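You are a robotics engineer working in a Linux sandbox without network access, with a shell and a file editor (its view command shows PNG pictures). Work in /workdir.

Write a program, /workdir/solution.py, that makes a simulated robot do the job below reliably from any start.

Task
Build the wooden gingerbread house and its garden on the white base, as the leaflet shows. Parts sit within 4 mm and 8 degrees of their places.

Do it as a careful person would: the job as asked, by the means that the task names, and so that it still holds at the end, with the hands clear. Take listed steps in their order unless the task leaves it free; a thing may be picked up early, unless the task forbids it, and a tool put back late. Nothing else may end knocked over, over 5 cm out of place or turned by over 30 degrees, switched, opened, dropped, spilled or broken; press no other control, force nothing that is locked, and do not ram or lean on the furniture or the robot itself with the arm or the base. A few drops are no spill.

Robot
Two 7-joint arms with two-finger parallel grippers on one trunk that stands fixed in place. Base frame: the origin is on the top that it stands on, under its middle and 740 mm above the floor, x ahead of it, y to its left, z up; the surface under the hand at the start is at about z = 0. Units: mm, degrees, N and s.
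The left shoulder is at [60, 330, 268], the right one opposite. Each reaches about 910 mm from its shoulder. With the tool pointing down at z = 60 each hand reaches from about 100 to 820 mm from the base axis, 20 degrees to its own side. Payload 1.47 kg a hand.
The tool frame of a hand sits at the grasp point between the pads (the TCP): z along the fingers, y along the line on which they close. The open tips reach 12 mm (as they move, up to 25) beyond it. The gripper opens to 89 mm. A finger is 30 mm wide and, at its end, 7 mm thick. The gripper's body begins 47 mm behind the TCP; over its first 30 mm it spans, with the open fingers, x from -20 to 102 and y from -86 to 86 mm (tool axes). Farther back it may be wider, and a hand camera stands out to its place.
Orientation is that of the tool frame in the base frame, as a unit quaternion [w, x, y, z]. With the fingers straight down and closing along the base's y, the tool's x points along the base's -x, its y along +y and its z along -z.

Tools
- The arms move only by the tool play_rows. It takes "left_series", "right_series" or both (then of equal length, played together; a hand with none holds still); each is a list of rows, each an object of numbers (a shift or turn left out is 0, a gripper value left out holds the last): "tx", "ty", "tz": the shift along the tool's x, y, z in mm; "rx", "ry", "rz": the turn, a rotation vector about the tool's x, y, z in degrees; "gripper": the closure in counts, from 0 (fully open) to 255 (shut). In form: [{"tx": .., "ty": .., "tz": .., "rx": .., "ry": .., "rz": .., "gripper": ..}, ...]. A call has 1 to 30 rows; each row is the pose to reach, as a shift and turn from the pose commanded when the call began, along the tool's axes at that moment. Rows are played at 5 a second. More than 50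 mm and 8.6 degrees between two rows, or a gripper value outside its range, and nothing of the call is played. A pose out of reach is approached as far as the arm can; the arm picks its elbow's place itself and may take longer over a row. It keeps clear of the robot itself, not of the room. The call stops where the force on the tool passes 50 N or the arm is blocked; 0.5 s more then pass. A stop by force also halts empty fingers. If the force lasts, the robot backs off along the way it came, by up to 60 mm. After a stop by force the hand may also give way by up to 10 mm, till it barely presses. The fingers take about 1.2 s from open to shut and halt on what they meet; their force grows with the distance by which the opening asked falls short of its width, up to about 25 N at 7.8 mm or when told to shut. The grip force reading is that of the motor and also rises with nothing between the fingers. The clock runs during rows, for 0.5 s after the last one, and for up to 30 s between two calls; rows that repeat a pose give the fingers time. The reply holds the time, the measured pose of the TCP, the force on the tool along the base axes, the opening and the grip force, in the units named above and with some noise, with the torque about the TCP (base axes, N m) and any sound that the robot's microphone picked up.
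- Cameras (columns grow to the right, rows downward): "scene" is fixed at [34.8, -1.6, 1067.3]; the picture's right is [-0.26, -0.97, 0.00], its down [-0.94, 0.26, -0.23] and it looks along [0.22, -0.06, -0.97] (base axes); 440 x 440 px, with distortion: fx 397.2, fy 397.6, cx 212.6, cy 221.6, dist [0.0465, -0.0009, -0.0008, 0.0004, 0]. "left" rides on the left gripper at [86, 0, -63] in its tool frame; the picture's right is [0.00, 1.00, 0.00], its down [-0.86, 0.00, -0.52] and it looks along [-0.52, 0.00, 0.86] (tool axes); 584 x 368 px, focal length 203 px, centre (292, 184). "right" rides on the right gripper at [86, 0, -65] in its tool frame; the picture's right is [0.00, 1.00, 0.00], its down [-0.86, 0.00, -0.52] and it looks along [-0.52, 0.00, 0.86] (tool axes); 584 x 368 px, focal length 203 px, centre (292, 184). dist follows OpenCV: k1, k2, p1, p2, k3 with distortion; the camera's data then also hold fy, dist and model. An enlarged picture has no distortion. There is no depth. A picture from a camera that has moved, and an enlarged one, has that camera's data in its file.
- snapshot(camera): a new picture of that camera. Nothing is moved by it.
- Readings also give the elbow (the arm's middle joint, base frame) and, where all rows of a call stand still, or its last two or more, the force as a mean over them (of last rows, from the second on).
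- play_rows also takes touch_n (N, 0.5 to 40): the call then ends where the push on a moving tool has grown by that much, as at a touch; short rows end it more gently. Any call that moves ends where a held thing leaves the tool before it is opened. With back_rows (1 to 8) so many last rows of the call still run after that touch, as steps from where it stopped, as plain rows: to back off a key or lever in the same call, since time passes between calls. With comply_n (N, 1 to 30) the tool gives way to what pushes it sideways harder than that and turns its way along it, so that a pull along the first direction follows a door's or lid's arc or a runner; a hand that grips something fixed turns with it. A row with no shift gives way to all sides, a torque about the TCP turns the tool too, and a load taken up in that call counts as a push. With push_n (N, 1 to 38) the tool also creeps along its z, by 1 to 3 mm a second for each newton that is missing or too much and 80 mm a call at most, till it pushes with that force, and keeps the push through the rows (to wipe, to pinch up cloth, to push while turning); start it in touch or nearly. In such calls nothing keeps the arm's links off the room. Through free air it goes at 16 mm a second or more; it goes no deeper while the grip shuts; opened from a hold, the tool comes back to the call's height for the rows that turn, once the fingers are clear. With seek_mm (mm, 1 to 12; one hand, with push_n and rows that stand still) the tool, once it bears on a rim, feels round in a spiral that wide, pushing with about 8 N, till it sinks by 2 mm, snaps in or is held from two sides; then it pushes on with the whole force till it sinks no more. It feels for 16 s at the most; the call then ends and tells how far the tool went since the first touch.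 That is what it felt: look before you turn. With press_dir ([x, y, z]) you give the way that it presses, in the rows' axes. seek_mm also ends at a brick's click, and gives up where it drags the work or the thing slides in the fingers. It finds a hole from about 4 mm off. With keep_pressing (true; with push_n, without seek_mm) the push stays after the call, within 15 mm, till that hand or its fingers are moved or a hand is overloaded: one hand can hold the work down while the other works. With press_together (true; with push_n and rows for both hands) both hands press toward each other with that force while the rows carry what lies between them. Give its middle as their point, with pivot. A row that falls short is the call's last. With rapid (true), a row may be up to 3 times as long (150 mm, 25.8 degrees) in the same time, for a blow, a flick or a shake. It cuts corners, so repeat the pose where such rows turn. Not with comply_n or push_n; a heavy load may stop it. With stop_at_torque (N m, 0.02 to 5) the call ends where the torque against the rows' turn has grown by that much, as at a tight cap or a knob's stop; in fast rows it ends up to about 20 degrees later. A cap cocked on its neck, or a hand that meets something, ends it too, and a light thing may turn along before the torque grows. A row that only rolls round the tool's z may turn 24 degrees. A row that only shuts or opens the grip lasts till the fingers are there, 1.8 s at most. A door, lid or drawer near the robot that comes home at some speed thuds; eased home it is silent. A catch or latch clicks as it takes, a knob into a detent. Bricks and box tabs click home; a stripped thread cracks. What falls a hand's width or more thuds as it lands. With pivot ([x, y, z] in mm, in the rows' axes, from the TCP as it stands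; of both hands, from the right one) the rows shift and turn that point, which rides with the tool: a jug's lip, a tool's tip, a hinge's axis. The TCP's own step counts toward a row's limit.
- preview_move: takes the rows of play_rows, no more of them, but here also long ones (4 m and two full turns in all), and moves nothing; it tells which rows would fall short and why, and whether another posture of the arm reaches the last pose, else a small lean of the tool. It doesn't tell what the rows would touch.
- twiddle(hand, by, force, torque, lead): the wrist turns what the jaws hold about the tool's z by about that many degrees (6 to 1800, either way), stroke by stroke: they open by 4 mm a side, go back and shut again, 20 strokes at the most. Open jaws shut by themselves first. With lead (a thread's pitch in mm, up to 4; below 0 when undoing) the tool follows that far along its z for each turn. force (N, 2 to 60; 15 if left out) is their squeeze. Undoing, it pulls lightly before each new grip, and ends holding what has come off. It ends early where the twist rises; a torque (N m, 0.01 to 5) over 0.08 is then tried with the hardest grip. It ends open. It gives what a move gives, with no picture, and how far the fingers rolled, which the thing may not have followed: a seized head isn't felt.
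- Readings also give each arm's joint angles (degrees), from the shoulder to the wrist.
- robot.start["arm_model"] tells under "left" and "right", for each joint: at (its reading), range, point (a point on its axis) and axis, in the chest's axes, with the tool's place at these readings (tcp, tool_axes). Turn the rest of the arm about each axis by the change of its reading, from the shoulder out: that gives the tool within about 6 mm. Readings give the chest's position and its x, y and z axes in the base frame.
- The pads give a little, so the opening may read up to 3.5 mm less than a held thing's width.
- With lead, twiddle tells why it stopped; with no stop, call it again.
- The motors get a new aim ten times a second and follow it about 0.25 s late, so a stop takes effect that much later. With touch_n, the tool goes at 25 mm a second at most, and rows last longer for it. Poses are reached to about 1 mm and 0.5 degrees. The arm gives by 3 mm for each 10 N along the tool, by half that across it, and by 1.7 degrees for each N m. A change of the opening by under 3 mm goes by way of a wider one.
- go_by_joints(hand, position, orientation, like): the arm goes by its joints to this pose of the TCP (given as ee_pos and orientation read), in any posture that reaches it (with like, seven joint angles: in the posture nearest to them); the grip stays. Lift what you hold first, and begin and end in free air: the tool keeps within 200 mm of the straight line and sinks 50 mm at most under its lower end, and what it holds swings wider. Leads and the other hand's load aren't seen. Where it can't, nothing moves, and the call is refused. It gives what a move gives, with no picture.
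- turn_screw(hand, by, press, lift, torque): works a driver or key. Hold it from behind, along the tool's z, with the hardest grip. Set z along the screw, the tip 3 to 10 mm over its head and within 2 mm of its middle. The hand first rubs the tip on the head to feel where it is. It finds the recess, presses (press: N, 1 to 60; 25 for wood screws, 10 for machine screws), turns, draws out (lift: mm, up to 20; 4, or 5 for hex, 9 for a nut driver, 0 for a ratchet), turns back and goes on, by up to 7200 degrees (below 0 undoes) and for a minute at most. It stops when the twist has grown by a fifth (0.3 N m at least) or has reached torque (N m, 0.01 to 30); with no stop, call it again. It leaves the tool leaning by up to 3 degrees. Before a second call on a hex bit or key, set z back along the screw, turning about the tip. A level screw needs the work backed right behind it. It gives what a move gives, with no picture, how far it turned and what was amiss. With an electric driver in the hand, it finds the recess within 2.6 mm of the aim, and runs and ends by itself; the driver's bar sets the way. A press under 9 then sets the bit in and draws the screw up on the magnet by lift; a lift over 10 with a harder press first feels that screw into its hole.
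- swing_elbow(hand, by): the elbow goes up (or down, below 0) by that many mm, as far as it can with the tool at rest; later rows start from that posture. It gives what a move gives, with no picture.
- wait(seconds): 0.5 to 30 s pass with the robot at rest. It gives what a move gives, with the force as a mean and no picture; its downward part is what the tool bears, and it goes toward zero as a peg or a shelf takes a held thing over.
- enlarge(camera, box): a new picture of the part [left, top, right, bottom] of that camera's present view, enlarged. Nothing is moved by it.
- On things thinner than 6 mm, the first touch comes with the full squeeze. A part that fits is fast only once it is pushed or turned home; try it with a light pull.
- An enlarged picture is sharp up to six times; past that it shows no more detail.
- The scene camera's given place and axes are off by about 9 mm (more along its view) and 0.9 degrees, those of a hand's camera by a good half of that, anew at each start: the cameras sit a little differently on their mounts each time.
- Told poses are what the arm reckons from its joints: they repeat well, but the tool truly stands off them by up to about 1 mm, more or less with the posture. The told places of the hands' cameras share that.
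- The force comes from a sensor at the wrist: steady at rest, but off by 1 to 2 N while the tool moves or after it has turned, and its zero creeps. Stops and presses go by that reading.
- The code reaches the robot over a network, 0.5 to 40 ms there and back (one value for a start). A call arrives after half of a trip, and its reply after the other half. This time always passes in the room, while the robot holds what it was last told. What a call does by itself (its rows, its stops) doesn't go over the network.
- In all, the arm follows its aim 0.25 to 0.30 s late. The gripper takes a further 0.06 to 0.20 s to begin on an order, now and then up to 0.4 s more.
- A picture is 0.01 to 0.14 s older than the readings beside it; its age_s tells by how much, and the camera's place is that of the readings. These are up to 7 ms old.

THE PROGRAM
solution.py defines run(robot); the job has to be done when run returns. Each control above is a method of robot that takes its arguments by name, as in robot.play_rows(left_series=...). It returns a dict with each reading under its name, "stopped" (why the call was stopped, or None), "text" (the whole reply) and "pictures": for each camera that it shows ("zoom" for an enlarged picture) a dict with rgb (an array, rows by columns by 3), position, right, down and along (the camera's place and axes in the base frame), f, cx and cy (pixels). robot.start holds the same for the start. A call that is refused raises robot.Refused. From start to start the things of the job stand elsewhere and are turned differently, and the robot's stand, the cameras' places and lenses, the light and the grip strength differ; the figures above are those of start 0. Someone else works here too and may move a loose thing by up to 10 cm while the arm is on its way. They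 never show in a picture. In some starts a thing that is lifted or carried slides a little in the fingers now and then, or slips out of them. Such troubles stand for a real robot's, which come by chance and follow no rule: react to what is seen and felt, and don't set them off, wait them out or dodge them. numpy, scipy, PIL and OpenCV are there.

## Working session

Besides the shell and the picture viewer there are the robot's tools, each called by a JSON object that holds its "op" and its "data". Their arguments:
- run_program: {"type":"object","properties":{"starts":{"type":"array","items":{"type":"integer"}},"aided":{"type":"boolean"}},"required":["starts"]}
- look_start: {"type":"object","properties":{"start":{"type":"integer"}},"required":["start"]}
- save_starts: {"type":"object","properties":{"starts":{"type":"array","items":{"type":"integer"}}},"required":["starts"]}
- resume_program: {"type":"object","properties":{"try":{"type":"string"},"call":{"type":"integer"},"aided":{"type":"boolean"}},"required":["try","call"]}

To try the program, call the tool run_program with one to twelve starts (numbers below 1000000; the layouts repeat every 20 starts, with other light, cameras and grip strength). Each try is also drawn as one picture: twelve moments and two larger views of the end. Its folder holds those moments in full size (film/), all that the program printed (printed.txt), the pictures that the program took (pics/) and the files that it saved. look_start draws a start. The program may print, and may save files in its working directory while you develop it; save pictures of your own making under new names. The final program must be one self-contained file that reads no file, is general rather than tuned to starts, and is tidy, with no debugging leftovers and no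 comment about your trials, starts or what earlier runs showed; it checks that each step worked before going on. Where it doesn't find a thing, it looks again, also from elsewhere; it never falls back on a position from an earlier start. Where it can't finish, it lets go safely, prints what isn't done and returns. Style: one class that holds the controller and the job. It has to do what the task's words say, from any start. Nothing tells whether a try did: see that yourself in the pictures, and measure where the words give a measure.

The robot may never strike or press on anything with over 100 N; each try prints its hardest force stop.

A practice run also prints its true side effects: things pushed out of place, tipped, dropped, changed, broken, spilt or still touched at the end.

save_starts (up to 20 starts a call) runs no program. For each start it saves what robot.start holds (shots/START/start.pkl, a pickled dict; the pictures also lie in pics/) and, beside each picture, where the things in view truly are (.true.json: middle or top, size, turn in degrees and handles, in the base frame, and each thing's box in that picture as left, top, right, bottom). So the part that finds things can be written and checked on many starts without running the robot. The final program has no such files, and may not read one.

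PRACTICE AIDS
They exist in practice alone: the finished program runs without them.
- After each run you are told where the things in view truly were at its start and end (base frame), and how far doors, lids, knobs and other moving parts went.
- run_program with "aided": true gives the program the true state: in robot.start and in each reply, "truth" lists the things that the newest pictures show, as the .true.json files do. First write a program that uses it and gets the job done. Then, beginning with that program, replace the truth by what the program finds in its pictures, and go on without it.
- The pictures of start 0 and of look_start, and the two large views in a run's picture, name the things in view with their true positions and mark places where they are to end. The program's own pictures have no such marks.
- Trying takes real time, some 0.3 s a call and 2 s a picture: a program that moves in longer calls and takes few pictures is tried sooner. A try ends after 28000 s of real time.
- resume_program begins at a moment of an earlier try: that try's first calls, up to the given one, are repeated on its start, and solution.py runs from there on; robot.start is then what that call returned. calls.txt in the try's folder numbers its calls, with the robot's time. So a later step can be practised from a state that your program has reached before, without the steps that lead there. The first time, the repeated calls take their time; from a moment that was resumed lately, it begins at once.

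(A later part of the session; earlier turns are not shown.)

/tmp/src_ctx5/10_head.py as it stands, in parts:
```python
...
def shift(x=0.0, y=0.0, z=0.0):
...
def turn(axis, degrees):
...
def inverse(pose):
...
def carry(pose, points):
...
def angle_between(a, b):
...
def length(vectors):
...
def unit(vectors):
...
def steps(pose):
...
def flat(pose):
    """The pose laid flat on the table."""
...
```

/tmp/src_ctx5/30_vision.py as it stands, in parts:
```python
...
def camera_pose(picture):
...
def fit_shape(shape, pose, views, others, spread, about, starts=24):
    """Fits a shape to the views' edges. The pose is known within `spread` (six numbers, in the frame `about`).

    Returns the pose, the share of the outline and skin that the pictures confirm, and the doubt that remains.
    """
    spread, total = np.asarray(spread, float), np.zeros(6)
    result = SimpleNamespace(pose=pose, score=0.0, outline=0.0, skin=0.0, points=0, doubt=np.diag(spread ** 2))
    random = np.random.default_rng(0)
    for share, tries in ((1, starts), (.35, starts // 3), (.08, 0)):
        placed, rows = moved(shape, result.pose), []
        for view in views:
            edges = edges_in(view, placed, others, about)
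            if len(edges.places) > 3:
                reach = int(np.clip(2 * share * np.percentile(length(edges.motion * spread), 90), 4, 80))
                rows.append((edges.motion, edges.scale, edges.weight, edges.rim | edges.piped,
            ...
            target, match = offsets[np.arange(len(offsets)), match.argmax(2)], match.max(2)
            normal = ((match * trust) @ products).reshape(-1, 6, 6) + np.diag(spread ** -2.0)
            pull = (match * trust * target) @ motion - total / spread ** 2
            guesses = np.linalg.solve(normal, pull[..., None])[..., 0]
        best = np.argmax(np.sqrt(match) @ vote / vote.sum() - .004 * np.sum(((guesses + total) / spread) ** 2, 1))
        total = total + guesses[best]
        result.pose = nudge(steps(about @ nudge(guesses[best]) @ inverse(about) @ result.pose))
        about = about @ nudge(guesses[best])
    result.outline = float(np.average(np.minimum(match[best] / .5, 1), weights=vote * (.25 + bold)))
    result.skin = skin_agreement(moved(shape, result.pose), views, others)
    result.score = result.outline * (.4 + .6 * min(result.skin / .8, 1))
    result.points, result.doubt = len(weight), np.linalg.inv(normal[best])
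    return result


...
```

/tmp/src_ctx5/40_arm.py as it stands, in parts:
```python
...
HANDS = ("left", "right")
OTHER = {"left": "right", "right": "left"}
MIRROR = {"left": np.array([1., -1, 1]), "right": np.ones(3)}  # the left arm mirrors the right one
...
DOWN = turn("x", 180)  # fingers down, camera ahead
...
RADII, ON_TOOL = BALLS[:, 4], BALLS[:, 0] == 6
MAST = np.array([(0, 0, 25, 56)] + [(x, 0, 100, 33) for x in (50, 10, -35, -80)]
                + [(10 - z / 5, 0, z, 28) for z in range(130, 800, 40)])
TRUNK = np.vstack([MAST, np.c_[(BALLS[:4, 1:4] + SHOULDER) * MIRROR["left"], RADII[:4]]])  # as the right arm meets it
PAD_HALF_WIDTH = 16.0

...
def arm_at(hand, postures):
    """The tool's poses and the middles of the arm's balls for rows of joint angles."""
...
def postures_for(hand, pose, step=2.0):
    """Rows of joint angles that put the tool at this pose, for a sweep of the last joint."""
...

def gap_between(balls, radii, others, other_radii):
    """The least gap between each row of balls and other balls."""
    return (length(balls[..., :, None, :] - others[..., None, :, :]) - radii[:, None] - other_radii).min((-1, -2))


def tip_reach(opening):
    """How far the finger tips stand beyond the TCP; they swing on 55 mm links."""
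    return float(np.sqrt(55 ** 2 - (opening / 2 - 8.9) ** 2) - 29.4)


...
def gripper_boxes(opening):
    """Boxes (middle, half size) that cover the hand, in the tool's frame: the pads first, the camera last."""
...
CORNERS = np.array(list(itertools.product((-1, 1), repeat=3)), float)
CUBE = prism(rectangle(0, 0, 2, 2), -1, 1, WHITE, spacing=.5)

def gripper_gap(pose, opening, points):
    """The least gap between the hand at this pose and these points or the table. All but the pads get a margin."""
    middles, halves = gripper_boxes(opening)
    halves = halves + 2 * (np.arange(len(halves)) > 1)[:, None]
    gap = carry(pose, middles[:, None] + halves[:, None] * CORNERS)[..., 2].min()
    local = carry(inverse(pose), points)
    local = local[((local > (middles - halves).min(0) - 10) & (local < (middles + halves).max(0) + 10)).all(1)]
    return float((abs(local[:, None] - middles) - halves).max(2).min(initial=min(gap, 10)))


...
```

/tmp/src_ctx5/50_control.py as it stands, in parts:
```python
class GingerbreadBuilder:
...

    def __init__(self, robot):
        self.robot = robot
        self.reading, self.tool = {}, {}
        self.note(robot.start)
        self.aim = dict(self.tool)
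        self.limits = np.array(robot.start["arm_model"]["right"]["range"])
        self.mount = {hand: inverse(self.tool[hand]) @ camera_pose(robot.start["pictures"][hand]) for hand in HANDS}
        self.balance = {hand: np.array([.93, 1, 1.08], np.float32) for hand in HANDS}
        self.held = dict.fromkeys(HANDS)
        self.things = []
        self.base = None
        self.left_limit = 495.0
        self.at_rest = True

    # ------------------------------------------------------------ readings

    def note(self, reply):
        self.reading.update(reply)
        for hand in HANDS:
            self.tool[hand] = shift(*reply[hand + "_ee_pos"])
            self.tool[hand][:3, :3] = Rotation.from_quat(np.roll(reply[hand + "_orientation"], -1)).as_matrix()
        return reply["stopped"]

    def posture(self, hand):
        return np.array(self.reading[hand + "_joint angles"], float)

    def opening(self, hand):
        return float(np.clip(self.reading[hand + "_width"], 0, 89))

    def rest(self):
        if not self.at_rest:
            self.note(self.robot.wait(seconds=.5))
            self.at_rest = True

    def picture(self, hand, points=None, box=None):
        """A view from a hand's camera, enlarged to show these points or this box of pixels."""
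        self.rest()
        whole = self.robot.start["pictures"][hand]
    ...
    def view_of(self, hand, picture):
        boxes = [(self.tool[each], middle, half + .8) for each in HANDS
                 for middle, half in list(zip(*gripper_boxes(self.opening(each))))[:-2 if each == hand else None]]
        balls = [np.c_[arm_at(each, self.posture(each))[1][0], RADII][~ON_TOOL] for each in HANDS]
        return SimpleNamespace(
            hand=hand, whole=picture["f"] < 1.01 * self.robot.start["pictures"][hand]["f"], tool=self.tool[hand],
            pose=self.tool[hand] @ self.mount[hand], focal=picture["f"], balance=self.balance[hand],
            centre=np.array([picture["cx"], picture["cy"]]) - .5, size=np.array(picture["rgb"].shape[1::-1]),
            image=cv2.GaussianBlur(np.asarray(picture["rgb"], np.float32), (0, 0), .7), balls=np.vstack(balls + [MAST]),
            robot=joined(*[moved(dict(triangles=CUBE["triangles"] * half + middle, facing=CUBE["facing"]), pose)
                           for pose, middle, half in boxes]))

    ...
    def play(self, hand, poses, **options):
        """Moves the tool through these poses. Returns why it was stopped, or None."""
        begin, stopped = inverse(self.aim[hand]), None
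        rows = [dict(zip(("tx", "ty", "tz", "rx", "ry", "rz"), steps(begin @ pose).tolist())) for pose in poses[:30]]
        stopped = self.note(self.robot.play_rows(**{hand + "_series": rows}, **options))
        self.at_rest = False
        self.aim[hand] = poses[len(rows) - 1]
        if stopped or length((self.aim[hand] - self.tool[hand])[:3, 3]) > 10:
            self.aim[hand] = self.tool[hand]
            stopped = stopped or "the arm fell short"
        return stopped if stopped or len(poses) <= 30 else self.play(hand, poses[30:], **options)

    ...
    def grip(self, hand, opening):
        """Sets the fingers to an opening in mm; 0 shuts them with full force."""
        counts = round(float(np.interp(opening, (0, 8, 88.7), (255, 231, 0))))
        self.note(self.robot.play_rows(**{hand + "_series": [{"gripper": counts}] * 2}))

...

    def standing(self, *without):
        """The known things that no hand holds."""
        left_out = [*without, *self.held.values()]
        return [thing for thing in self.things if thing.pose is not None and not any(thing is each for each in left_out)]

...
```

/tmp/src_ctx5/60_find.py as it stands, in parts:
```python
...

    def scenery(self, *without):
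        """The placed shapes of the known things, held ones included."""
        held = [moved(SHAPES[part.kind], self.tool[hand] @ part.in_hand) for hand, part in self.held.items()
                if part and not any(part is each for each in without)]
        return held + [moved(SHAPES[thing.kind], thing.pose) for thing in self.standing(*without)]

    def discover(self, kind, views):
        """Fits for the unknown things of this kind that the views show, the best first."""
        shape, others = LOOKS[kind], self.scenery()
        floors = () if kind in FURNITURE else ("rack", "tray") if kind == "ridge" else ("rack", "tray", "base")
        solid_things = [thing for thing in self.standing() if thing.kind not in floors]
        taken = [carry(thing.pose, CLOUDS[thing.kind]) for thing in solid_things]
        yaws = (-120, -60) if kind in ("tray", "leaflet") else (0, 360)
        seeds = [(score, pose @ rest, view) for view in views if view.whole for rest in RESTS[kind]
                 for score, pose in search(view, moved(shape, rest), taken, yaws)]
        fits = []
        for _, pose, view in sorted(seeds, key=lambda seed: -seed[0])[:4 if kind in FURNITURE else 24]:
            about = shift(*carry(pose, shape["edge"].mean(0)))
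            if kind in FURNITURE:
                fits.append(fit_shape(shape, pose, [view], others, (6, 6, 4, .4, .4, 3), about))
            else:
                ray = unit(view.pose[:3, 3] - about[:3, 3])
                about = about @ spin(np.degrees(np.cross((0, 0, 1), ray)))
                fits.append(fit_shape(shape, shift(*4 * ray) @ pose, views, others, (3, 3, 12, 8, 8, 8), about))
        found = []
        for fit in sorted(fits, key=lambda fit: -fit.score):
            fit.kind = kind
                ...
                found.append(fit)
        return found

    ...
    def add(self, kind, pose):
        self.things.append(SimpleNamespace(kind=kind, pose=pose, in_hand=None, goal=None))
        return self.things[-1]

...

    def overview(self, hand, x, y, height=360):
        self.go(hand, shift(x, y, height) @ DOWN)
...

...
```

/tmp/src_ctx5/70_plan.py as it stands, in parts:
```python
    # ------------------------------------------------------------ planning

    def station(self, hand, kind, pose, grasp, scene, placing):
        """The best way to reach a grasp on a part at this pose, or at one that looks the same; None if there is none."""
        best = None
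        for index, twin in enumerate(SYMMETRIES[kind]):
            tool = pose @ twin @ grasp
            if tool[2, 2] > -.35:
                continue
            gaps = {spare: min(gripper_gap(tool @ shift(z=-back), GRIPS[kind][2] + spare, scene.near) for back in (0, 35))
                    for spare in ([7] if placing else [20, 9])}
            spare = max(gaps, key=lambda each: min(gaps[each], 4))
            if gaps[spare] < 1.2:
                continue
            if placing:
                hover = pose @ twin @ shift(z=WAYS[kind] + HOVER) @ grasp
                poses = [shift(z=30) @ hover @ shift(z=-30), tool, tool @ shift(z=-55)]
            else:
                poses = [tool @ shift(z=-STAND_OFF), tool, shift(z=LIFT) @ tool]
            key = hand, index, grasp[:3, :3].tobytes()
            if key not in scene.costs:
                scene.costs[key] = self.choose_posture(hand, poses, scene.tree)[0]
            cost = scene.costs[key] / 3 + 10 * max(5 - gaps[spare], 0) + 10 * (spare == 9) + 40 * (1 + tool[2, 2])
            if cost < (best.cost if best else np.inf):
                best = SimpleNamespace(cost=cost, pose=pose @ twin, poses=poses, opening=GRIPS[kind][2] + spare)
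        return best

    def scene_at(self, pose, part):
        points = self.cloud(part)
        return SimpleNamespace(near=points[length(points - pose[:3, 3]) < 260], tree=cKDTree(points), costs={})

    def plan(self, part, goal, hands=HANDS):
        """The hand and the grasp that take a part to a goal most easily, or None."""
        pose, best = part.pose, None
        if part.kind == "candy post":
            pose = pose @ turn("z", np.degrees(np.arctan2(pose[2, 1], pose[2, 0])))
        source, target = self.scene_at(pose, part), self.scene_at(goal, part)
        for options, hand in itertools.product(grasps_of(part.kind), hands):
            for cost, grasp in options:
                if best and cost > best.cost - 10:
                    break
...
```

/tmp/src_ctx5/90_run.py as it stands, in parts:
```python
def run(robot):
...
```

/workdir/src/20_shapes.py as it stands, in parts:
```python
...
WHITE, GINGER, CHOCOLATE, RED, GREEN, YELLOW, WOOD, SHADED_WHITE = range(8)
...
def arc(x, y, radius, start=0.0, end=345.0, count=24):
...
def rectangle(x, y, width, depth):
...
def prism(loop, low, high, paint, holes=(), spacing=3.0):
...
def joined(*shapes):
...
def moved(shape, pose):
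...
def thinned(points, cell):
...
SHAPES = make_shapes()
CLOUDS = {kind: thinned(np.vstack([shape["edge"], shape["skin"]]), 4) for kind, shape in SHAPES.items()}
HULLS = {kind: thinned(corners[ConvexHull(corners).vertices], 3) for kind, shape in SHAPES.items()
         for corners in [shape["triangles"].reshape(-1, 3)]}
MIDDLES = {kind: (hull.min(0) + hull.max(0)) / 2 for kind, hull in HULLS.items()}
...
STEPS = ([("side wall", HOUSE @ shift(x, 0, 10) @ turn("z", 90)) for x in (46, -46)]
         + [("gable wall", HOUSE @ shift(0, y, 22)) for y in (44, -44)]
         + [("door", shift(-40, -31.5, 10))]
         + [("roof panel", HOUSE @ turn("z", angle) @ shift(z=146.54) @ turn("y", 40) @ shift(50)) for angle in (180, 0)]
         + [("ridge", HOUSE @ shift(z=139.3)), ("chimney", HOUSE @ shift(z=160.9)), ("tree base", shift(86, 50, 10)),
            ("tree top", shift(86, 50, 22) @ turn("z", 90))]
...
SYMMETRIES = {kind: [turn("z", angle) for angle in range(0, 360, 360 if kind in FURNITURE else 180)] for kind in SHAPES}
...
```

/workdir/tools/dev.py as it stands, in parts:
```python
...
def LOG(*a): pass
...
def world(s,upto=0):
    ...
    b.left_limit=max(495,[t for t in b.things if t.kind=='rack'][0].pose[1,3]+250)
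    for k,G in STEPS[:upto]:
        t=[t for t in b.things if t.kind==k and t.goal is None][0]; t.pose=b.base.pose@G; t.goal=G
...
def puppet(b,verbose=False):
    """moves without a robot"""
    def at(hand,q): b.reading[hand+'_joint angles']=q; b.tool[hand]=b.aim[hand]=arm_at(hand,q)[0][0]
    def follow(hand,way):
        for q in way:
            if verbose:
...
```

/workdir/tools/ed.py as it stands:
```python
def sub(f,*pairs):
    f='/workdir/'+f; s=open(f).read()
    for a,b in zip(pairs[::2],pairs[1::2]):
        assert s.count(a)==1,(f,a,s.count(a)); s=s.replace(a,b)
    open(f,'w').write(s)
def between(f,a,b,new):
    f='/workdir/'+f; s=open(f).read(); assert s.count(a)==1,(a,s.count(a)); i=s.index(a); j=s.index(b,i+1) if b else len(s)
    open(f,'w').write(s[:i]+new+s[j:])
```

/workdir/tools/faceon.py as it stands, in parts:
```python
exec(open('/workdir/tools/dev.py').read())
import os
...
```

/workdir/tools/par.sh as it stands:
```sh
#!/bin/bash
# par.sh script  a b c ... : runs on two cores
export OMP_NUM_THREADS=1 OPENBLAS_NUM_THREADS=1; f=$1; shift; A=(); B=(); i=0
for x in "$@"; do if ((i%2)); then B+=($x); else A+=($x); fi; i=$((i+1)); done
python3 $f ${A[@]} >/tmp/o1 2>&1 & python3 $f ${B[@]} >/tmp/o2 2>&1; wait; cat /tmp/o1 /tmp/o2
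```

```bash
cd /workdir && grep -h -A2 "left the tool" runs/024_start{52,55,58}/log.txt | cut -c1-170 | head -8; rm src/45_seats.py; python3 - <<'E'
exec(open('tools/ed.py').read())
between('src/40_arm.py','TRUNK =','PAD_HALF','''TRUNK = np.vstack([MAST, [(60, 330, z, radius) for z, radius in ((28, 66), (108, 55), (188, 55), (290, 125), (400, 125))]])
''')
between('src/40_arm.py','def gripper_gap',None,'''def gripper_cloud(opening):
    middles, halves = gripper_boxes(opening)
    return (middles[:, None] + halves[:, None] * np.vstack([CORNERS, CUBE["edge"]])).reshape(-1, 3)


def gripper_gap(pose, opening, points, table=True):
    """The least gap between the hand at this pose and these points or the table. All but the pads get a margin."""
    middles, halves = gripper_boxes(opening)
    halves = halves + 2 * (np.arange(len(halves)) > 1)[:, None]
    gap = (carry(pose, middles)[:, 2] - halves @ abs(pose[2, :3])).min() if table else 10
    local = carry(inverse(pose), points)
    local = local[((local > (middles - halves).min(0) - 10) & (local < (middles + halves).max(0) + 10)).all(1)]
    return float((abs(local.T[:, None] - middles.T[..., None]) - halves.T[..., None]).max(0).min(initial=min(gap, 10)))


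''')
open('src/45_holds.py','w').write('''# ---------------------------------------------------------------- ways to hold and seat the parts

def pinch(x, z, width, depth, y=0, heading=0, slope=0, tilts=()):
    """A point of a part to take between the pads: the width there, how far the tips may pass it, how the closing line
    is turned away from y, and the tilts of the tool at which this hold will do for seating the part."""
    return SimpleNamespace(pose=shift(x, y, z) @ turn("y", slope) @ turn("z", heading), width=width, depth=depth, tilts=tilts)


def edgewise(x, z, width, slope=0):
    """A pinch across a plate's edges, for when it lies flat."""
    return pinch(x, z, width, 4.5, heading=90, slope=slope)


LEANS = range(-30, 31, 15)
PINCHES = {
    "side wall": [pinch(0, 74, 8, 12, tilts=LEANS), pinch(50, 22, 8, 12), pinch(52, 68, 8, 12), pinch(0, 12, 8, 12),
                  edgewise(0, 65, 78.8), edgewise(55.3, 65, 13.4)],
    "gable wall": [pinch(0, 106, 8, 12, tilts=LEANS), pinch(52, 60, 8, 12), pinch(36, 84, 8, 12), pinch(20, 12, 8, 12),
                   edgewise(0, 16, 82.8), edgewise(57.8, 16, 14.4), edgewise(49.9, 106.2, 12.4, slope=40)],
    "door": [pinch(0, 37, 34, 5.5, heading=90, tilts=(-30, -20, 10, 15, 20, 30, 40)), pinch(0, 50, 8, 12), pinch(0, 6, 8, 12),
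             edgewise(0, 2, 34)],
    "figure": [pinch(0, 67, 8, 12, tilts=LEANS), pinch(0, 10, 8, 12), edgewise(0, 7, 40), edgewise(0, 68.5, 24)],
    "tree base": [pinch(0, 54, 8, 12, tilts=LEANS), pinch(14, 14, 8, 12), edgewise(0, 8, 64)],
    "tree top": [pinch(0, 68, 8, 10.5, tilts=LEANS), pinch(17, 12, 8, 12), edgewise(0, 4, 63.8)],
    "roof panel": [pinch(0, 13, 19.2, 4.6, heading=heading, tilts=LEANS) for heading in range(0, 180, 30)]
                  + [pinch(x, 3, 6, 12, y=y, heading=90, slope=90) for x, y in ((37, 0), (0, 52))],
    "ridge": [pinch(0, 6, 36, 3.6, heading=90, tilts=range(-45, 46, 15)), pinch(0, 6, 36, 3.6, y=42, heading=90),
              pinch(0, 30, 8.1, 6), pinch(0, 30, 8.1, 6, heading=90), pinch(10, 10.8, 21.6, 12, y=42, heading=90, slope=90)],
    "chimney": [pinch(0, 19, 22, 11, tilts=range(-90, 91, 15)), pinch(0, -6, 22, 9)],
    "candy post": [pinch(0, 48.5, 21.7, 10, tilts=range(-75, 76, 15)), pinch(0, 16, 8, 7)],
}


@functools.lru_cache
def holds_of(kind, firm):
    """Ways to hold a part, either firmly for seating it or just to hand it over: a list for each direction of the tool."""
    directions = []
    for each in PINCHES[kind]:
        for tilt, roll in itertools.product(*((each.tilts, [0]) if firm else (range(0, 360, 30), (0, 180)))):
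            options = []
            for aside, share in itertools.product((0, 6, -6, 12, -12) if firm else (0, 8, -8), (1, .55, .25)):
                pose = (each.pose @ turn("y", tilt) @ DOWN @ turn("z", roll)
                        @ shift(aside, 0, share * each.depth - tip_reach(each.width)))
                openings = [opening for opening in np.minimum(each.width + np.array([20, 9, 2.2]), 88.7)
                            if gripper_gap(pose, opening, CLOUDS[kind], table=False) > (1.2 if firm else .3)]
                cost = 1.5 * abs(tilt) * firm + 2 * abs(aside) + 4 * (1 - share) * each.depth
                options += [SimpleNamespace(cost=cost + (not firm) * length(each.pose[:3, 3] - MIDDLES[kind]) / 2, pose=pose,
                                            width=each.width, openings=openings[:2])] * bool(openings)
            directions += [sorted(options, key=cost_of)] * bool(options)
    return sorted(directions, key=lambda options: options[0].cost)


def cost_of(choice):
    return choice.cost


# The length of each part's way home from where it may first touch.
WAYS = {"side wall": 12, "gable wall": 76, "door": 12, "figure": 12, "tree base": 12, "tree top": 54, "roof panel": 14,
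        "ridge": 15, "chimney": 14.4, "candy post": 12}
HOVER, STAND_OFF, LIFT = 10, 75, 45
PECKS = np.array([(0, 0), (1, 0), (-1, 0), (0, 1), (0, -1), (1, 1), (-1, -1), (1, -1), (-1, 1)], float)


''')
sub('src/30_vision.py',
"outline=0.0, skin=0.0, points=0,","latest=0.0, outline=0.0, skin=0.0, points=0,",
"""    result.outline = float(np.average(np.minimum(match[best] / .5, 1), weights=vote * (.25 + bold)))
""","""    confirmed, vote, newest = np.minimum(match[best] / .5, 1), vote * (.25 + bold), slice(-len(rows[-1][0]), None)
    result.outline = float(np.average(confirmed, weights=vote))
    result.latest = float(np.average(confirmed[newest], weights=vote[newest]))
""")
between('src/50_control.py','    def __init__','    def posture(','''    def __init__(self, robot):
        self.robot = robot
        self.reading, self.tool, self.held = {}, {}, dict.fromkeys(HANDS)
        self.note(robot.start)
        self.aim = dict(self.tool)
        self.at_rest = True
        self.limits = np.array(robot.start["arm_model"]["right"]["range"])
        self.mount = {hand: inverse(self.tool[hand]) @ camera_pose(robot.start["pictures"][hand]) for hand in HANDS}
        self.balance = {hand: np.array([.93, 1, 1.08], np.float32) for hand in HANDS}
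        self.things, self.base = [], None
        self.left_limit, self.right_limit = 495.0, -450.0
        self.random = np.random.default_rng(0)

    # ------------------------------------------------------------ readings

    def note(self, reply):
        """Takes the readings of a reply, and notices when a part has slipped out. Returns why the call stopped, or None."""
        self.reading.update(reply)
        for hand in HANDS:
            self.tool[hand] = shift(*reply[hand + "_ee_pos"])
            self.tool[hand][:3, :3] = Rotation.from_quat(np.roll(reply[hand + "_orientation"], -1)).as_matrix()
        for hand, part in self.held.items():
            if part:
                part.pose = self.tool[hand] @ part.in_hand
            if part and self.opening(hand) < 2:
                self.held[hand], self.aim[hand] = None, self.tool[hand]
                raise self.lose(part, "slipped out of the fingers")
        if "left the tool" in (reply["stopped"] or ""):
            self.note(self.robot.wait(seconds=1.5))  # empty fingers shut in this time
        return reply["stopped"]

    @staticmethod
    def lose(thing, why):
        thing.last_place, thing.pose = thing.pose[:3, 3], None
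        return RuntimeError(f"the {thing.kind} {why}")

''')
sub('src/50_control.py',
'''        begin, stopped = inverse(self.aim[hand]), None
''','''        begin, self.at_rest = inverse(self.aim[hand]), False
''',
'''**options))
        self.at_rest = False
''','''**options))
''',
"(0, 8, 88.7), (255, 231, 0)","(0, 8, 30, 66.9, 88.7), (255, 231, 170, 64, 0)")
between('src/50_control.py','    def standing(',None,'''    def known(self, *without):
        """The things whose place is known."""
        return [thing for thing in self.things if thing.pose is not None and not any(thing is each for each in without)]

    def obstacles(self, *without):
        """A tree of points on the known things."""
        return cKDTree(np.vstack([[(0, 0, 0)]] + [carry(thing.pose, CLOUDS[thing.kind]) for thing in self.known(*without)]))

    def room_gap(self, hand, balls):
        """For rows of an arm's balls, the least gap to the wall on the left, the household things on the right (a slope
        covers them), the robot's trunk and the arm itself."""
        return np.min([self.left_limit - (balls[..., 1] + RADII).max(1),
                       ((balls - (0, self.right_limit, 0)) @ unit((0, .8, 1)) - RADII).min(1),
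                       gap_between(balls * MIRROR[hand], RADII, TRUNK[:, :3], TRUNK[:, 3]),
                       gap_between(balls[:, -12:], RADII[-12:], balls[:, :7], RADII[:7]) + 10], 0)

    def rate_postures(self, hand, pose, tree):
        """The postures that reach a pose safely, and how awkward each is."""
        postures = postures_for(hand, pose)
        slack = np.minimum(postures - self.limits[:, 0], self.limits[:, 1] - postures).min(1, initial=99)
        chosen = (slack > 2) & (abs(postures[:, [0, 2, 4]]) < [150, 105, 125]).all(1) & (postures[:, 3] > 36)
        if not chosen.any():
            return postures[chosen], slack[chosen]
        postures, balls = postures[chosen], arm_at(hand, postures[chosen])[1]
        wrist = tree.query(balls[:, -12:-6], distance_upper_bound=100)[0] - RADII[-12:-6]
        gap = np.minimum(self.room_gap(hand, balls), wrist.min(1))
        strain = np.c_[12 - slack[chosen], 45 - gap, -55 - postures[:, 1], 75 - postures[:, 3], postures[:, 3] - 150,
                       np.minimum(22 - postures[:, 5], 30)]
        cost = abs(postures) @ [0, 0, .3, 0, .2, 0, .05] + np.maximum(strain, 0) @ [3, 2, 1, 1.5, 1.5, 2]
        return postures[gap > 12], cost[gap > 12]

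    def choose_posture(self, hand, poses, tree):
        """The cost and the posture at the first of some poses, from which straight moves reach the others."""
        postures, cost = self.rate_postures(hand, poses[0], tree)
        for pose in poses[1:]:
            later, later_cost = self.rate_postures(hand, pose, tree) if len(postures) else (postures, cost)
            change = length((postures[:, None] - later) * [.6, 1, .6, 1, 1, 1, 1])
            cost = cost + np.where(change < 60, later_cost + 2 * np.maximum(change - 25, 0), np.inf).min(1, initial=np.inf)
        change = abs(postures - self.posture(hand))
        cost = cost + .08 * change.max(1, initial=0) + .04 * change.sum(1)
        return (cost.min(), postures[cost.argmin()]) if np.isfinite(cost).any() else (np.inf, None)

    def way_is_free(self, hand, start, end, tree):
        """Whether the way by the joints keeps clear of everything, or at least as clear as its ends are."""
        poses, balls = arm_at(hand, np.linspace(start, end, int(abs(end - start).max() / 4) + 6))
        track, points, radii = poses[:, :3, 3], balls[:, 8:], RADII[8:]
        swerve = length(track - np.linspace(track[0], track[-1], len(track))).max()
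        if swerve > 160 or track[:, 2].min() < track[[0, -1], 2].min() - 35:
            return False
        if self.held[hand]:
            load = carry(self.held[hand].in_hand, thinned(CLOUDS[self.held[hand].kind], 20))
            points = np.hstack([points, [carry(pose, load) for pose in poses]])
            radii = np.r_[radii, np.full(len(load), 5)]
        gaps = [((tree.query(points, distance_upper_bound=120)[0] - radii).min(1), 30),
                ((points[..., 2] - radii).min(1), 85), (self.room_gap(hand, balls), 18),
                (gap_between(balls, RADII, arm_at(OTHER[hand], self.posture(OTHER[hand]))[1], RADII), 25)]
        return all(gap.min() >= min(wanted, gap[0] - 3, max(gap[-1] - 3, 0)) for gap, wanted in gaps)

    def stops_between(self, hand, start, end, tree):
        """Postures that may serve on the way: some that keep the tool level or raise it, and some at random."""
        middle = np.array([(start[0] + start[2] + end[0] + end[2]) / 2, -8, 0, 105, 0, 83, (start[6] + end[6]) / 2])
        stops = list(np.clip(middle + self.random.normal(size=(24, 7)) * (30, 15, 15, 15, 20, 30, 50), *(.95 * self.limits.T)))
        postures = np.linspace(start, end, 5)
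        poses = arm_at(hand, postures)[0]
        for posture, pose, height in zip(postures, poses, np.linspace(*poses[[0, -1], 2, 3], 5)):
            for rise in (0, 50, 110, 180):
                options, cost = self.rate_postures(hand, shift(z=height + rise - pose[2, 3]) @ pose, tree)
                stops += [options[np.argmin(cost + length(options - posture))]] if len(options) else []
        return [stop for stop in stops if self.is_clear(hand, stop, tree)]

    def is_clear(self, hand, posture, tree):
        balls = arm_at(hand, posture)[1]
        return min(self.room_gap(hand, balls)[0], (tree.query(balls[0, 8:])[0] - RADII[8:]).min()) > 18

    def find_way(self, hand, end, refused=()):
        """The shortest free chain of postures that leads to this one, or None. A load is carried low."""
        start, tree = self.posture(hand), self.obstacles(self.held[hand])
        stops = np.array([start, end, *self.stops_between(hand, start, end, tree)])
        ways, reached = [(0, [0])], set()
        while ways:
            cost, way = heapq.heappop(ways)
            leg = stops[way[-2:]]
            if way[-1] in reached or way[1:] and (any(abs(leg - each).max() < 12 for each in refused)
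                                                  or not self.way_is_free(hand, *leg, tree)):
                continue
            if way[-1] == 1:
                return list(stops[way[1:]])
            reached.add(way[-1])
            heights = arm_at(hand, (stops + leg[-1]) / 2)[0][:, 2, 3] if self.held[hand] else 0
            for index, effort in enumerate(25 + length(stops - leg[-1]) * (1 + (heights / 300) ** 2)):
                heapq.heappush(ways, (cost + effort, way + [index]))
        return None

    def follow(self, hand, way):
        """Goes through a chain of postures. Returns the leg that the robot refused, if any, in a list."""
        for posture in way:
            pose, self.at_rest = arm_at(hand, posture)[0][0], False
            try:
                stopped = self.note(self.robot.go_by_joints(
                    hand=hand, position=pose[:3, 3].tolist(), like=posture.tolist(),
                    orientation=np.roll(Rotation.from_matrix(pose[:3, :3]).as_quat(), 1).tolist()))
            except self.robot.Refused:
                LOG("NOTE refused", hand, self.posture(hand), posture, self.posture(OTHER[hand]))  #dev
                return [np.array([self.posture(hand), posture])]
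            self.aim[hand] = self.tool[hand] if stopped else pose
            if stopped:
                raise RuntimeError(stopped)
        return []

    def make_room(self, hand, postures, wanted):
        """Swings the other arm aside if it is idle and too near these postures of this one."""
        other, balls, tree = OTHER[hand], arm_at(hand, postures)[1], self.obstacles()

        def gap_to(posture):
            return min(gap_between(balls, RADII, arm_at(other, posture)[1], RADII).min(), wanted + 40)

        present = gap_to(self.posture(other))
        if present > wanted or self.held[other]:
            return
        spots = [np.array([swing, shoulder, 0, elbow, 0, nod, self.posture(other)[6]])
                 for shoulder, elbow, nod in ((-15, 118, 77), (-35, 118, 25), (-55, 125, 40)) for swing in range(10, -61, -10)]
        for spot in sorted(spots, key=lambda each: -gap_to(each)):
            way = gap_to(spot) > present + 5 and self.is_clear(other, spot, tree) and self.find_way(other, spot)
            if way and not self.follow(other, way):
                return

    def travel(self, hand, posture):
        refused = []
        for wanted in (40, 90, 160, 160):
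            self.make_room(hand, np.linspace(self.posture(hand), posture, 9)[1:], wanted)
            way = self.find_way(hand, posture, refused)
            leg = self.follow(hand, way) if way else []
            if way and not leg:
                return
            refused += leg
        raise RuntimeError(f"there is no free way for the {hand} arm")

    def go(self, hand, *poses):
        """Goes by the joints to the first pose, in a posture from which straight moves reach the others."""
        posture = self.choose_posture(hand, poses, self.obstacles(self.held[hand]))[1]
        if posture is None:
            raise RuntimeError(f"the {hand} arm doesn't reach there")
        self.travel(hand, posture)

''')
between('src/60_find.py','    def go(','    def overview','')
between('src/60_find.py','    def scenery(','    def discover','''    def scenery(self, *without):
        return [moved(SHAPES[thing.kind], thing.pose) for thing in self.known(*without)]

''')
sub('src/60_find.py','self.standing()','self.known()','in_hand=None, goal=None)','last_place=None, in_hand=None, goal=None, tried=[])')
open('src/70_plan.py','w').write('''    # ------------------------------------------------------------ planning

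    def station(self, hand, hold, site):
        """The best way to reach a hold on a part at a site, in any of its poses that look the same; or None."""
        options = []
        for index, twin in enumerate(SYMMETRIES[site.kind]):
            tool = site.pose @ twin @ hold.pose
            if tool[2, 2] > -.35:
                continue
            gaps = {opening: min(gripper_gap(tool @ shift(z=-back), opening, site.near) for back in (0, 35))
                    for opening in ([min(hold.width + 7, hold.openings[0])] if site.placing else hold.openings)}
            opening = max(gaps, key=lambda each: round(min(gaps[each], 4)) if gaps[each] > 1.2 else 0)
            if min(gaps[opening], gripper_gap(tool, hold.width, site.near)) < 1.2:
                continue
            if site.placing:
                hover = site.pose @ shift(z=WAYS[site.kind] + HOVER) @ twin @ hold.pose
                poses = [shift(z=30) @ hover @ shift(z=-30), tool, tool @ shift(z=-55)]
            else:
                poses = [tool @ shift(z=-STAND_OFF), tool, shift(z=LIFT) @ tool]
            key = hand, index, hold.pose[:3, :3].tobytes()
            if key not in site.costs:
                site.costs[key] = self.choose_posture(hand, poses, site.tree)[0]
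            cost = (site.costs[key] / 3 + 10 * max(5 - gaps[opening], 0) + max(hold.width + 20 - opening, 0)
                    + 60 * (1 + tool[2, 2]) + hold.cost / 2)
            options.append(SimpleNamespace(cost=cost, hand=hand, hold=hold, pose=site.pose @ twin, poses=poses, opening=opening))
        return min((option for option in options if option.cost < np.inf), key=cost_of, default=None)

    def site(self, part, pose, placing):
        tree = self.obstacles(part)
        if part.kind == "candy post":
            pose = pose @ turn("z", np.degrees(np.arctan2(pose[2, 1], pose[2, 0])))
        return SimpleNamespace(kind=part.kind, pose=pose, placing=placing, tree=tree, costs={},
                               near=tree.data[length(tree.data - pose[:3, 3]) < 260])

    def stations(self, site, firm):
        """The ways to pick or place a part at a site: all with firm holds, or the best for each direction of the tool."""
        found = []
        for options, hand in itertools.product(holds_of(site.kind, firm), HANDS):
            found += itertools.islice(filter(None, (self.station(hand, hold, site) for hold in options)), None if firm else 1)
        return found

    def meeting(self, site, giver, given, taken):
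        """Where a part can go from one hand's hold to a hold of the other hand; or None."""
        twin = next((twin for twin in SYMMETRIES[site.kind] if leave_room(given, taken, twin)), None)
        if twin is None:
            return None
        taker, one, other = OTHER[giver], given.pose, twin @ taken.pose
        across = unit(one[:3, 2] - other[:3, 2]) * MIRROR[giver][1]
        ahead = unit(np.cross(one[:3, 2] + other[:3, 2] - .01 * one[:3, 0], across))
        level = np.eye(4)
        level[:3, :3] = ahead, across, np.cross(ahead, across)
        for z, pitch, y, x in itertools.product((150, 220, 300), (0, -30, 30, -60), (0, -120, 120), (380, 270)):
            pose = shift(x, y, z) @ turn("y", pitch) @ level @ shift(*-MIDDLES[site.kind])
            if site.tree.query(carry(pose, HULLS[site.kind]))[0].min() < 70:
                continue
            giver_poses, poses = [pose @ one, pose @ one @ shift(z=-110)], [pose @ other @ shift(z=-130), pose @ other]
            (giver_cost, giving), (cost, taking) = (self.choose_posture(*each, site.tree)
                                                    for each in ((giver, giver_poses), (taker, poses)))
            if (max(giver_cost, cost) < 200 and self.is_clear(giver, giving, site.tree) and self.is_clear(taker, taking, site.tree)
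                    and gap_between(arm_at(giver, giving)[1], RADII, arm_at(taker, taking)[1], RADII)[0] > 20):
                return SimpleNamespace(hand=taker, hold=taken, pose=pose @ twin, poses=poses, opening=taken.openings[-1],
                                       giver_poses=giver_poses)
        return None

    def plan(self, part, goal):
        """The easiest way to take a part to a goal, as (cost, stations), or None. Holds that failed on it come last.

        The stations are the pick, any meetings of the hands, and the placing.
        """
        def weighed(picks):
            for pick in picks:
                pick.cost += 100 * sum(hand == pick.hand and angle_between(tool, pick.poses[1]) < 20 for hand, tool in part.tried)
            return sorted(picks, key=cost_of)

        source, target = self.site(part, part.pose, placing=False), self.site(part, goal, placing=True)
        places, picks = sorted(self.stations(target, firm=True), key=cost_of), weighed(self.stations(source, firm=True))
        direct = min(((pick.cost + place.cost, [pick, place]) for pick, place in itertools.product(picks, places)
                      if pick.hand == place.hand and pick.hold is place.hold), key=lambda way: way[0], default=None)
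        if direct and direct[0] < 400:
            return direct
        picks = sorted(picks + weighed(self.stations(source, firm=False)), key=cost_of)
        pairs = sorted(itertools.product(picks, places), key=lambda pair: pair[0].cost + pair[1].cost)
        for pick, place in pairs:
            meeting = pick.hand != place.hand and self.meeting(target, pick.hand, pick.hold, place.hold)
            if meeting:
                return 400 + pick.cost, [pick, meeting, place]
        for pick, (between, *_) in itertools.product(picks[:8], holds_of(part.kind, False)):
            there = self.meeting(target, pick.hand, pick.hold, between)
            for place in [place for place in places if there and place.hand == pick.hand][:10]:
                back = self.meeting(target, there.hand, between, place.hold)
                if back:
                    return 800 + pick.cost, [pick, there, back, place]
        return direct

''')
sub('src/45_holds.py','def cost_of(','''def leave_room(one, other, twin):
    """Whether two hands can come to and leave these holds on one part, the second hold being on a twin pose of it."""
    relative = inverse(one.pose) @ twin @ other.pose
    return relative[2, 2] < .6 and all(
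        gripper_gap(pose @ shift(z=-back), opening, gripper_cloud(still.width), table=False) > 3.5
        for pose, moving, still in ((relative, other, one), (inverse(relative), one, other))
        for back, opening in [(0, moving.width)] + [(back, moving.openings[-1]) for back in (0, 25, 50, 80)])


def cost_of(''')
sub('tools/dev.py',"            at(hand,q)\n","            at(hand,q)\n        return []\n","b.tool[hand]=b.aim[hand]=arm_at(hand,q)[0][0]","b.tool[hand]=b.aim[hand]=arm_at(hand,q)[0][0]; b.held[hand] and setattr(b.held[hand],'pose',b.tool[hand]@b.held[hand].in_hand)",
"    for k,G in STEPS[:upto]:","    b.right_limit=[t for t in b.things if t.kind=='rack'][0].pose[1,3]-850\n    for k,G in STEPS[:upto]:")
E
cat >> tools/dev.py <<'E'
def rehearse(b,part,st,stat=None):
    """runs a plan with the puppet"""
    def slide(hand,P):
        q=postures_for(hand,P,1); b.at(hand,q[length(q-b.posture(hand)).argmin()])
    for i,s in enumerate(st[:-1]):
        if i: b.go(OTHER[s.hand],*s.giver_poses)
        b.go(s.hand,*s.poses); slide(s.hand,s.poses[1]); b.held=dict.fromkeys(HANDS); b.held[s.hand]=part; part.in_hand=inverse(s.hold.pose)
        slide(OTHER[s.hand],s.giver_poses[1]) if i else slide(s.hand,s.poses[2])
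    s=st[-1]; b.go(s.hand,*s.poses); slide(s.hand,s.poses[1]); b.held[s.hand]=None; slide(s.hand,s.poses[2])
def tell(p): return ''.join(s.hand[0].upper() for s in p[1][:-1])+'%.0f/%.0f:%.0f'%(*[np.degrees(np.arccos(min(-s.poses[1][2,2],1))) for s in (p[1][0],p[1][-1])],p[0])
E
cat > tools/t_plan.py <<'E'
exec(open('/workdir/tools/dev.py').read())
for s in map(int,sys.argv[1:]):
    b=puppet(world(s)); out=[]; t0=time.time()
    for k,G in STEPS:
        c=[t for t in b.things if t.kind==k and t.goal is None]
        if not c: out.append(k[:4]+'?'); t=b.add(k,None); t.pose=b.base.pose@G; t.goal=G; continue
        ok=[(p,t) for t in c for p in [b.plan(t,b.base.pose@G)] if p]
        if not ok: t=c[0]; out.append(k[:6].upper()+' NONE')
        else:
            p,t=min(ok,key=lambda p:p[0][0])
            if p[0]>130: out.append(k[:4]+' '+tell(p))
            try: rehearse(b,t,p[1])
            except RuntimeError as e: out.append('<%s %s %s>'%(k,tell(p),e)); b.held=dict.fromkeys(HANDS)
        t.pose=b.base.pose@G; t.goal=G
    print(s,' '.join(out),'%.0fs'%(time.time()-t0),flush=True)
E
tools/par.sh tools/t_plan.py 2 7 9 10 16 17
```

```text
240 330s STOP go_by_joints stopped (left hand): the held thing left the tool; the commanded pose is now the measured one
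240 330s FAIL stopped (left hand): the held thing left the tool; the comma
240 330s NOTE slip at [7.31 8.32 105.89]
240 330s save slip
--
205 273s STOP go_by_joints stopped (right hand): the held thing left the tool; the commanded pose is now the measured one
205 273s SOUND ['heard: thud'] ['heard', 'stopped (right hand)']
205 273s FAIL stopped (right hand): the held thing left the tool; the comm
Still running in the background as job /tmp/bash_jobs.1000/494c9ae6adcb (pid 5204).
```

```bash
cat /tmp/o1 /tmp/o2; kill -- -$(cat /tmp/bash_jobs.1000/494c9ae6adcb/pid); cd /workdir; cat > /tmp/t.py <<'E'
exec(open('/workdir/tools/dev.py').read())
import cProfile,pstats
b=puppet(world(9,4)); t=[t for t in b.things if t.kind=='door'][0]
so,ta=b.site(t,t.pose,False),b.site(t,b.base.pose@STEPS[4][1],True)
for nm,site,f in (('pick',so,True),('place',ta,True),('spare',so,False)):
    t0=time.time(); S=b.stations(site,f); print(nm,len(S),'%.1fs'%(time.time()-t0),[(s.hand[0],int(s.cost),steps(s.hold.pose)[:3].round().tolist(),round(np.degrees(np.arccos(min(1,-s.hold.pose[2,2]))))) for s in sorted(S,key=cost_of)[:6]])
    globals()[nm]=sorted(S,key=cost_of)
p=pick[0]
for h,*_ in holds_of('door',False)[:40]:
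    t0=time.time(); ok=[leave_room(p.hold,h,tw) for tw in SYMMETRIES['door']]; t1=time.time()
    if any(ok): m=b.meeting(ta,p.hand,p.hold,h); print(ok,'%.3f %.1f'%(t1-t0,time.time()-t1),m and m.pose[:3,3].round(),(inverse(p.hold.pose)@h.pose)[2,2].round(1))
E
timeout 300 python3 /tmp/t.py
```

```text
2 side L15/15:140 door L15/15:154 ridg LRL0/15:819 CANDY  NONE 266s
9 door L15/15:196 chim RL29/0:538 262s
7 side L30/30:234 door L15/15:148 chim R44/45:211 cand L45/45:177 <candy post L45/45:177 there is no free way for the left arm> cand R15/15:135 207s
10 SIDE W NONE door L15/15:174 roof L30/20:145 chim R43/45:228 cand R0/0:148 271s
pick 93 2.4s [('l', 42, [-0.0, 5.0, 56.0], 15), ('l', 46, [-0.0, 1.0, 57.0], 20), ('l', 47, [-0.0, 6.0, 58.0], 15), ('l', 47, [-0.0, 3.0, 56.0], 10), ('l', 48, [-0.0, 11.0, 54.0], 15), ('l', 48, [-0.0, -1.0, 57.0], 15)]
place 19 5.3s [('r', 113, [-0.0, 18.0, 51.0], 20), ('r', 115, [-0.0, 18.0, 57.0], 15), ('r', 118, [-0.0, 19.0, 54.0], 20), ('r', 118, [-0.0, 17.0, 55.0], 15), ('r', 120, [-0.0, -18.0, 51.0], 20), ('r', 121, [-0.0, 19.0, 55.0], 20)]
spare 20 12.5s [('l', 49, [-0.0, -10.0, 54.0], 30), ('l', 49, [-0.0, 10.0, 54.0], 30), ('l', 58, [7.0, 0.0, 62.0], 30), ('l', 58, [-7.0, 0.0, 62.0], 30), ('l', 58, [7.0, 0.0, 62.0], 30), ('l', 58, [-7.0, 0.0, 62.0], 30)]
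```

```bash
cd /workdir; python3 - <<'E'
exec(open('tools/ed.py').read())
between('src/40_arm.py','def gap_between','def tip_reach','''def gap_between(balls, radii, others, other_radii):
    """The least gap between each row of balls and other balls."""
    squares = np.sum(balls ** 2, -1)[..., None] + np.sum(others ** 2, -1)[..., None, :] - 2 * balls @ np.swapaxes(others, -1, -2)
    return ((np.sqrt(abs(squares)) - other_radii).min(-1) - radii).min(-1)


''')
E
cat > /tmp/t.py <<'E'
exec(open('/workdir/tools/dev.py').read())
import cProfile,pstats
b=puppet(world(9,5)); t=[t for t in b.things if t.kind=='roof panel'][0]
cProfile.run('b.plan(t,b.base.pose@STEPS[5][1])','/tmp/p'); pstats.Stats('/tmp/p').sort_stats('cumtime').print_stats(16)
E
OMP_NUM_THREADS=1 timeout 300 python3 /tmp/t.py | cut -c1-130 | tail -20
```

```text
   ncalls  tottime  percall  cumtime  percall filename:lineno(function)
        1    0.000    0.000    8.709    8.709 {built-in method builtins.exec}
        1    0.002    0.002    8.709    8.709 <string>:1(<module>)
        1    0.000    0.000    8.707    8.707 /tmp/_cls.py:427(plan)
        2    0.003    0.001    8.661    4.331 /tmp/_cls.py:397(stations)
     1016    0.005    0.000    6.806    0.007 /tmp/_cls.py:401(<genexpr>)
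      896    0.087    0.000    6.802    0.008 /tmp/_cls.py:365(station)
     8238    1.967    0.000    5.830    0.001 /workdir/src/40_arm.py:105(gripper_gap)
    60524    2.929    0.000    2.929    0.000 {method 'reduce' of 'numpy.ufunc' objects}
16888/11775    0.020    0.000    2.893    0.000 {built-in method builtins.min}
     7668    0.028    0.000    2.849    0.000 /tmp/_cls.py:372(<genexpr>)
      232    0.058    0.000    2.516    0.011 /tmp/_cls.py:145(choose_posture)
      528    0.872    0.002    2.417    0.005 /tmp/_cls.py:130(rate_postures)
        1    0.033    0.033    1.852    1.852 /workdir/src/45_holds.py:34(holds_of)
    17178    0.016    0.000    1.731    0.000 {method 'max' of 'numpy.ndarray' objects}
     8766    0.011    0.000    0.970    0.000 {method 'all' of 'numpy.ndarray' objects}
```

```bash
cd /workdir; python3 - <<'E'
exec(open('tools/ed.py').read())
between('src/40_arm.py','    local = carry(inverse(pose), points)',None,'''    x, y, z = local = pose[:3, :3].T @ (points - pose[:3, 3]).T
    local = local[:, (z < 36) & (abs(y) < np.minimum(opening / 2 + 50 - z, 100)) & (x > z / 2 - 50) & ((x < 40) | (z < -40))]
    outside = [abs(along - middle[:, None]) - half[:, None] for along, middle, half in zip(local, middles.T, halves.T)]
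    return float(functools.reduce(np.maximum, outside).min(initial=min(gap, 10)))


''')
sub('src/70_plan.py',
'''            tool = site.pose @ twin @ hold.pose
            if tool[2, 2] > -.35:
''','''            tool, key = site.pose @ twin @ hold.pose, (hand, index, hold.pose[:3, :3].tobytes())
            if tool[2, 2] > -.35 or site.costs.get(key) == np.inf or gripper_gap(tool, hold.width, site.near) < 1.2:
''',
'min(gaps[opening], gripper_gap(tool, hold.width, site.near)) < 1.2','gaps[opening] < 1.2',
'''            key = hand, index, hold.pose[:3, :3].tobytes()
''','',
'''self.choose_posture(hand, poses, site.tree)[0]
''','''self.choose_posture(hand, poses, site.tree)[0] + 60 * sum(
                    hand == each and angle_between(tool, pose) < 20 for each, pose in site.tried)
''',
'tree=tree, costs={},','tried=part.tried, tree=tree, costs={},')
between('src/70_plan.py','        def weighed(','        pairs =','''        source, target = self.site(part, part.pose, placing=False), self.site(part, goal, placing=True)
        direct = None
        for options, hand in itertools.product(holds_of(part.kind, True), HANDS):
            for hold in options:
                place = not (direct and hold.cost > direct.cost - 40) and self.station(hand, hold, target)
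                pick = place and self.station(hand, hold, source)
                if pick and not (direct and direct.cost < pick.cost + place.cost):
                    direct = SimpleNamespace(cost=pick.cost + place.cost, part=part, stations=[pick, place])
        if direct and direct.cost < 400:
            return direct
        places = sorted(self.stations(target, firm=True), key=cost_of)
        picks = sorted(self.stations(source, firm=True) + self.stations(source, firm=False), key=cost_of) if places else []
''')
sub('src/70_plan.py','as (cost, stations), or None','or None',
'400 + pick.cost, [pick, meeting, place]','SimpleNamespace(cost=400 + pick.cost, part=part, stations=[pick, meeting, place])',
'800 + pick.cost, [pick, there, back, place]','SimpleNamespace(cost=800 + pick.cost, part=part, stations=[pick, there, back, place])')
s=open('tools/dev.py').read().replace('p[1]','p.stations').replace('p[0]','p.cost'); open('tools/dev.py','w').write(s)
sub('tools/t_plan.py','p[0][0]','p[0].cost','if p[0]>130','if p.cost>150','p[1])','p.stations)')
E
cat > /tmp/t.py <<'E'
exec(open('/workdir/tools/dev.py').read())
def why(s,n):
    b=puppet(world(s,n)); k,G=STEPS[n]; print(s,k,'base',steps(b.base.pose).round(),'goal',steps(b.base.pose@G).round())
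    for t in [t for t in b.things if t.kind==k and t.goal is None]:
        so,ta=b.site(t,t.pose,False),b.site(t,b.base.pose@G,True); print(' at',steps(t.pose).round())
        for nm,site in (('pick',so),('place',ta)):
            S=b.stations(site,True); print('  ',nm,len(S),sorted({(x.hand[0],round(np.degrees(np.arccos(min(1,-x.poses[1][2,2]))))) for x in S}),'postures tried',len(site.costs))
why(10,1); why(2,11); why(2,7)
E
OMP_NUM_THREADS=1 timeout 300 python3 /tmp/t.py | cut -c1-200
```

```text
10 side wall base [207. -47.   0.   0.   0.   3.] goal [120. -27.  10.   0.   0.  93.]
 at [257. 257.  10.   0.   0. -89.]
   pick 135 [('l', 0), ('l', 15), ('l', 30), ('r', 15), ('r', 30)] postures tried 20
   place 0 [] postures tried 20
2 candy post base [184. 154.   0.   0.   0.   0.] goal [96. 80. 10.  0.  0.  0.]
 at [ 348. -208.   10.    0.    0.  -19.]
   pick 245 [('l', 0), ('l', 15), ('l', 30), ('l', 45), ('l', 60), ('r', 0), ('r', 15), ('r', 30), ('r', 45), ('r', 60)] postures tried 196
   place 0 [] postures tried 74
 at [ 248. -269.    0.   -0.   -0. -152.]
   pick 240 [('l', 0), ('l', 15), ('l', 30), ('l', 45), ('l', 60), ('r', 0), ('r', 15), ('r', 30), ('r', 45), ('r', 60)] postures tried 186
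   place 0 [] postures tried 74
2 ridge base [184. 154.   0.   0.   0.   0.] goal [144. 179. 139.   0.   0.   0.]
 at [173.  18.   1.  -0.  -0. -91.]
   pick 0 [] postures tried 0
   place 51 [('l', 0), ('l', 15), ('l', 30), ('l', 45), ('r', 15), ('r', 30), ('r', 45)] postures tried 28
```

```bash
cd /workdir; python3 - <<'E'
exec(open('tools/ed.py').read())
between('src/40_arm.py','MAST = ','TRUNK =','''MAST = np.array([(10 - z / 5, 0, z, 24) for z in range(130, 800, 30)])
MAST_FOOT = joined(prism(arc(0, 0, 52), 0, 80, WHITE, spacing=6), prism(rectangle(-20, 0, 196, 54), 80, 118, WHITE, spacing=4))
''')
sub('src/50_control.py','''        """A tree of points on the known things."""
        return cKDTree(np.vstack([[(0, 0, 0)]] + [carry(thing.pose, CLOUDS[thing.kind]) for thing in self.known(*without)]))
''','''        """A tree of points on the foot of the robot's mast and on the known things."""
        clouds = [carry(thing.pose, CLOUDS[thing.kind]) for thing in self.known(*without)]
        return cKDTree(np.vstack([MAST_FOOT["edge"], MAST_FOOT["skin"], *clouds]))
''','robot=joined(*[moved(dict(triangles=CUBE["triangles"] * half + middle, facing=CUBE["facing"]), pose)\n                           for pose, middle, half in boxes]))',
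'robot=joined(*[moved(dict(triangles=CUBE["triangles"] * half + middle, facing=CUBE["facing"]), pose)\n                           for pose, middle, half in boxes], MAST_FOOT))')
sub('src/45_holds.py','pinch(0, 30, 8.1, 6), pinch(0, 30, 8.1, 6, heading=90), pinch(10','pinch(0, 30, 8.1, 6.5, tilts=LEANS), pinch(0, 30, 8.1, 6.5, heading=90, tilts=LEANS),\n              pinch(10')
E
timeout 570 tools/par.sh tools/t_plan.py 2 7 9 10
```

```text
2  25s
9 door L15/15:193 chim RL29/0:538 41s
7 chim R44/45:216 45s
10 door L15/15:168 chim R43/45:230 33s
```

```bash
cd /workdir; timeout 570 tools/par.sh tools/t_plan.py 0 1 3 4 5 6 8 11 12 13 14 15 16 17 18 19
```

```text
0 roof R22/10:176 27s
3  27s
5  20s
8 chim R29/60:210 26s
12  29s
14 <door L15/15:132 there is no free way for the left arm> <roof panel L30/20:141 there is no free way for the left arm> <roof panel L4/40:45 there is no free way for the left arm> <chimney L0/0:38 there is no free way for the left arm> <candy post L15/15:60 there is no free way for the left arm> <candy post L0/0:64 there is no free way for the left arm> <figure L0/0:65 there is no free way for the left arm> 39s
16 door R15/15:158 chim R42/45:225 33s
18  27s
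1 cand R21/60:278 36s
4  26s
6  28s
11  24s
13  34s
15 side L30/30:157 32s
17 door L15/15:162 33s
19  24s
```

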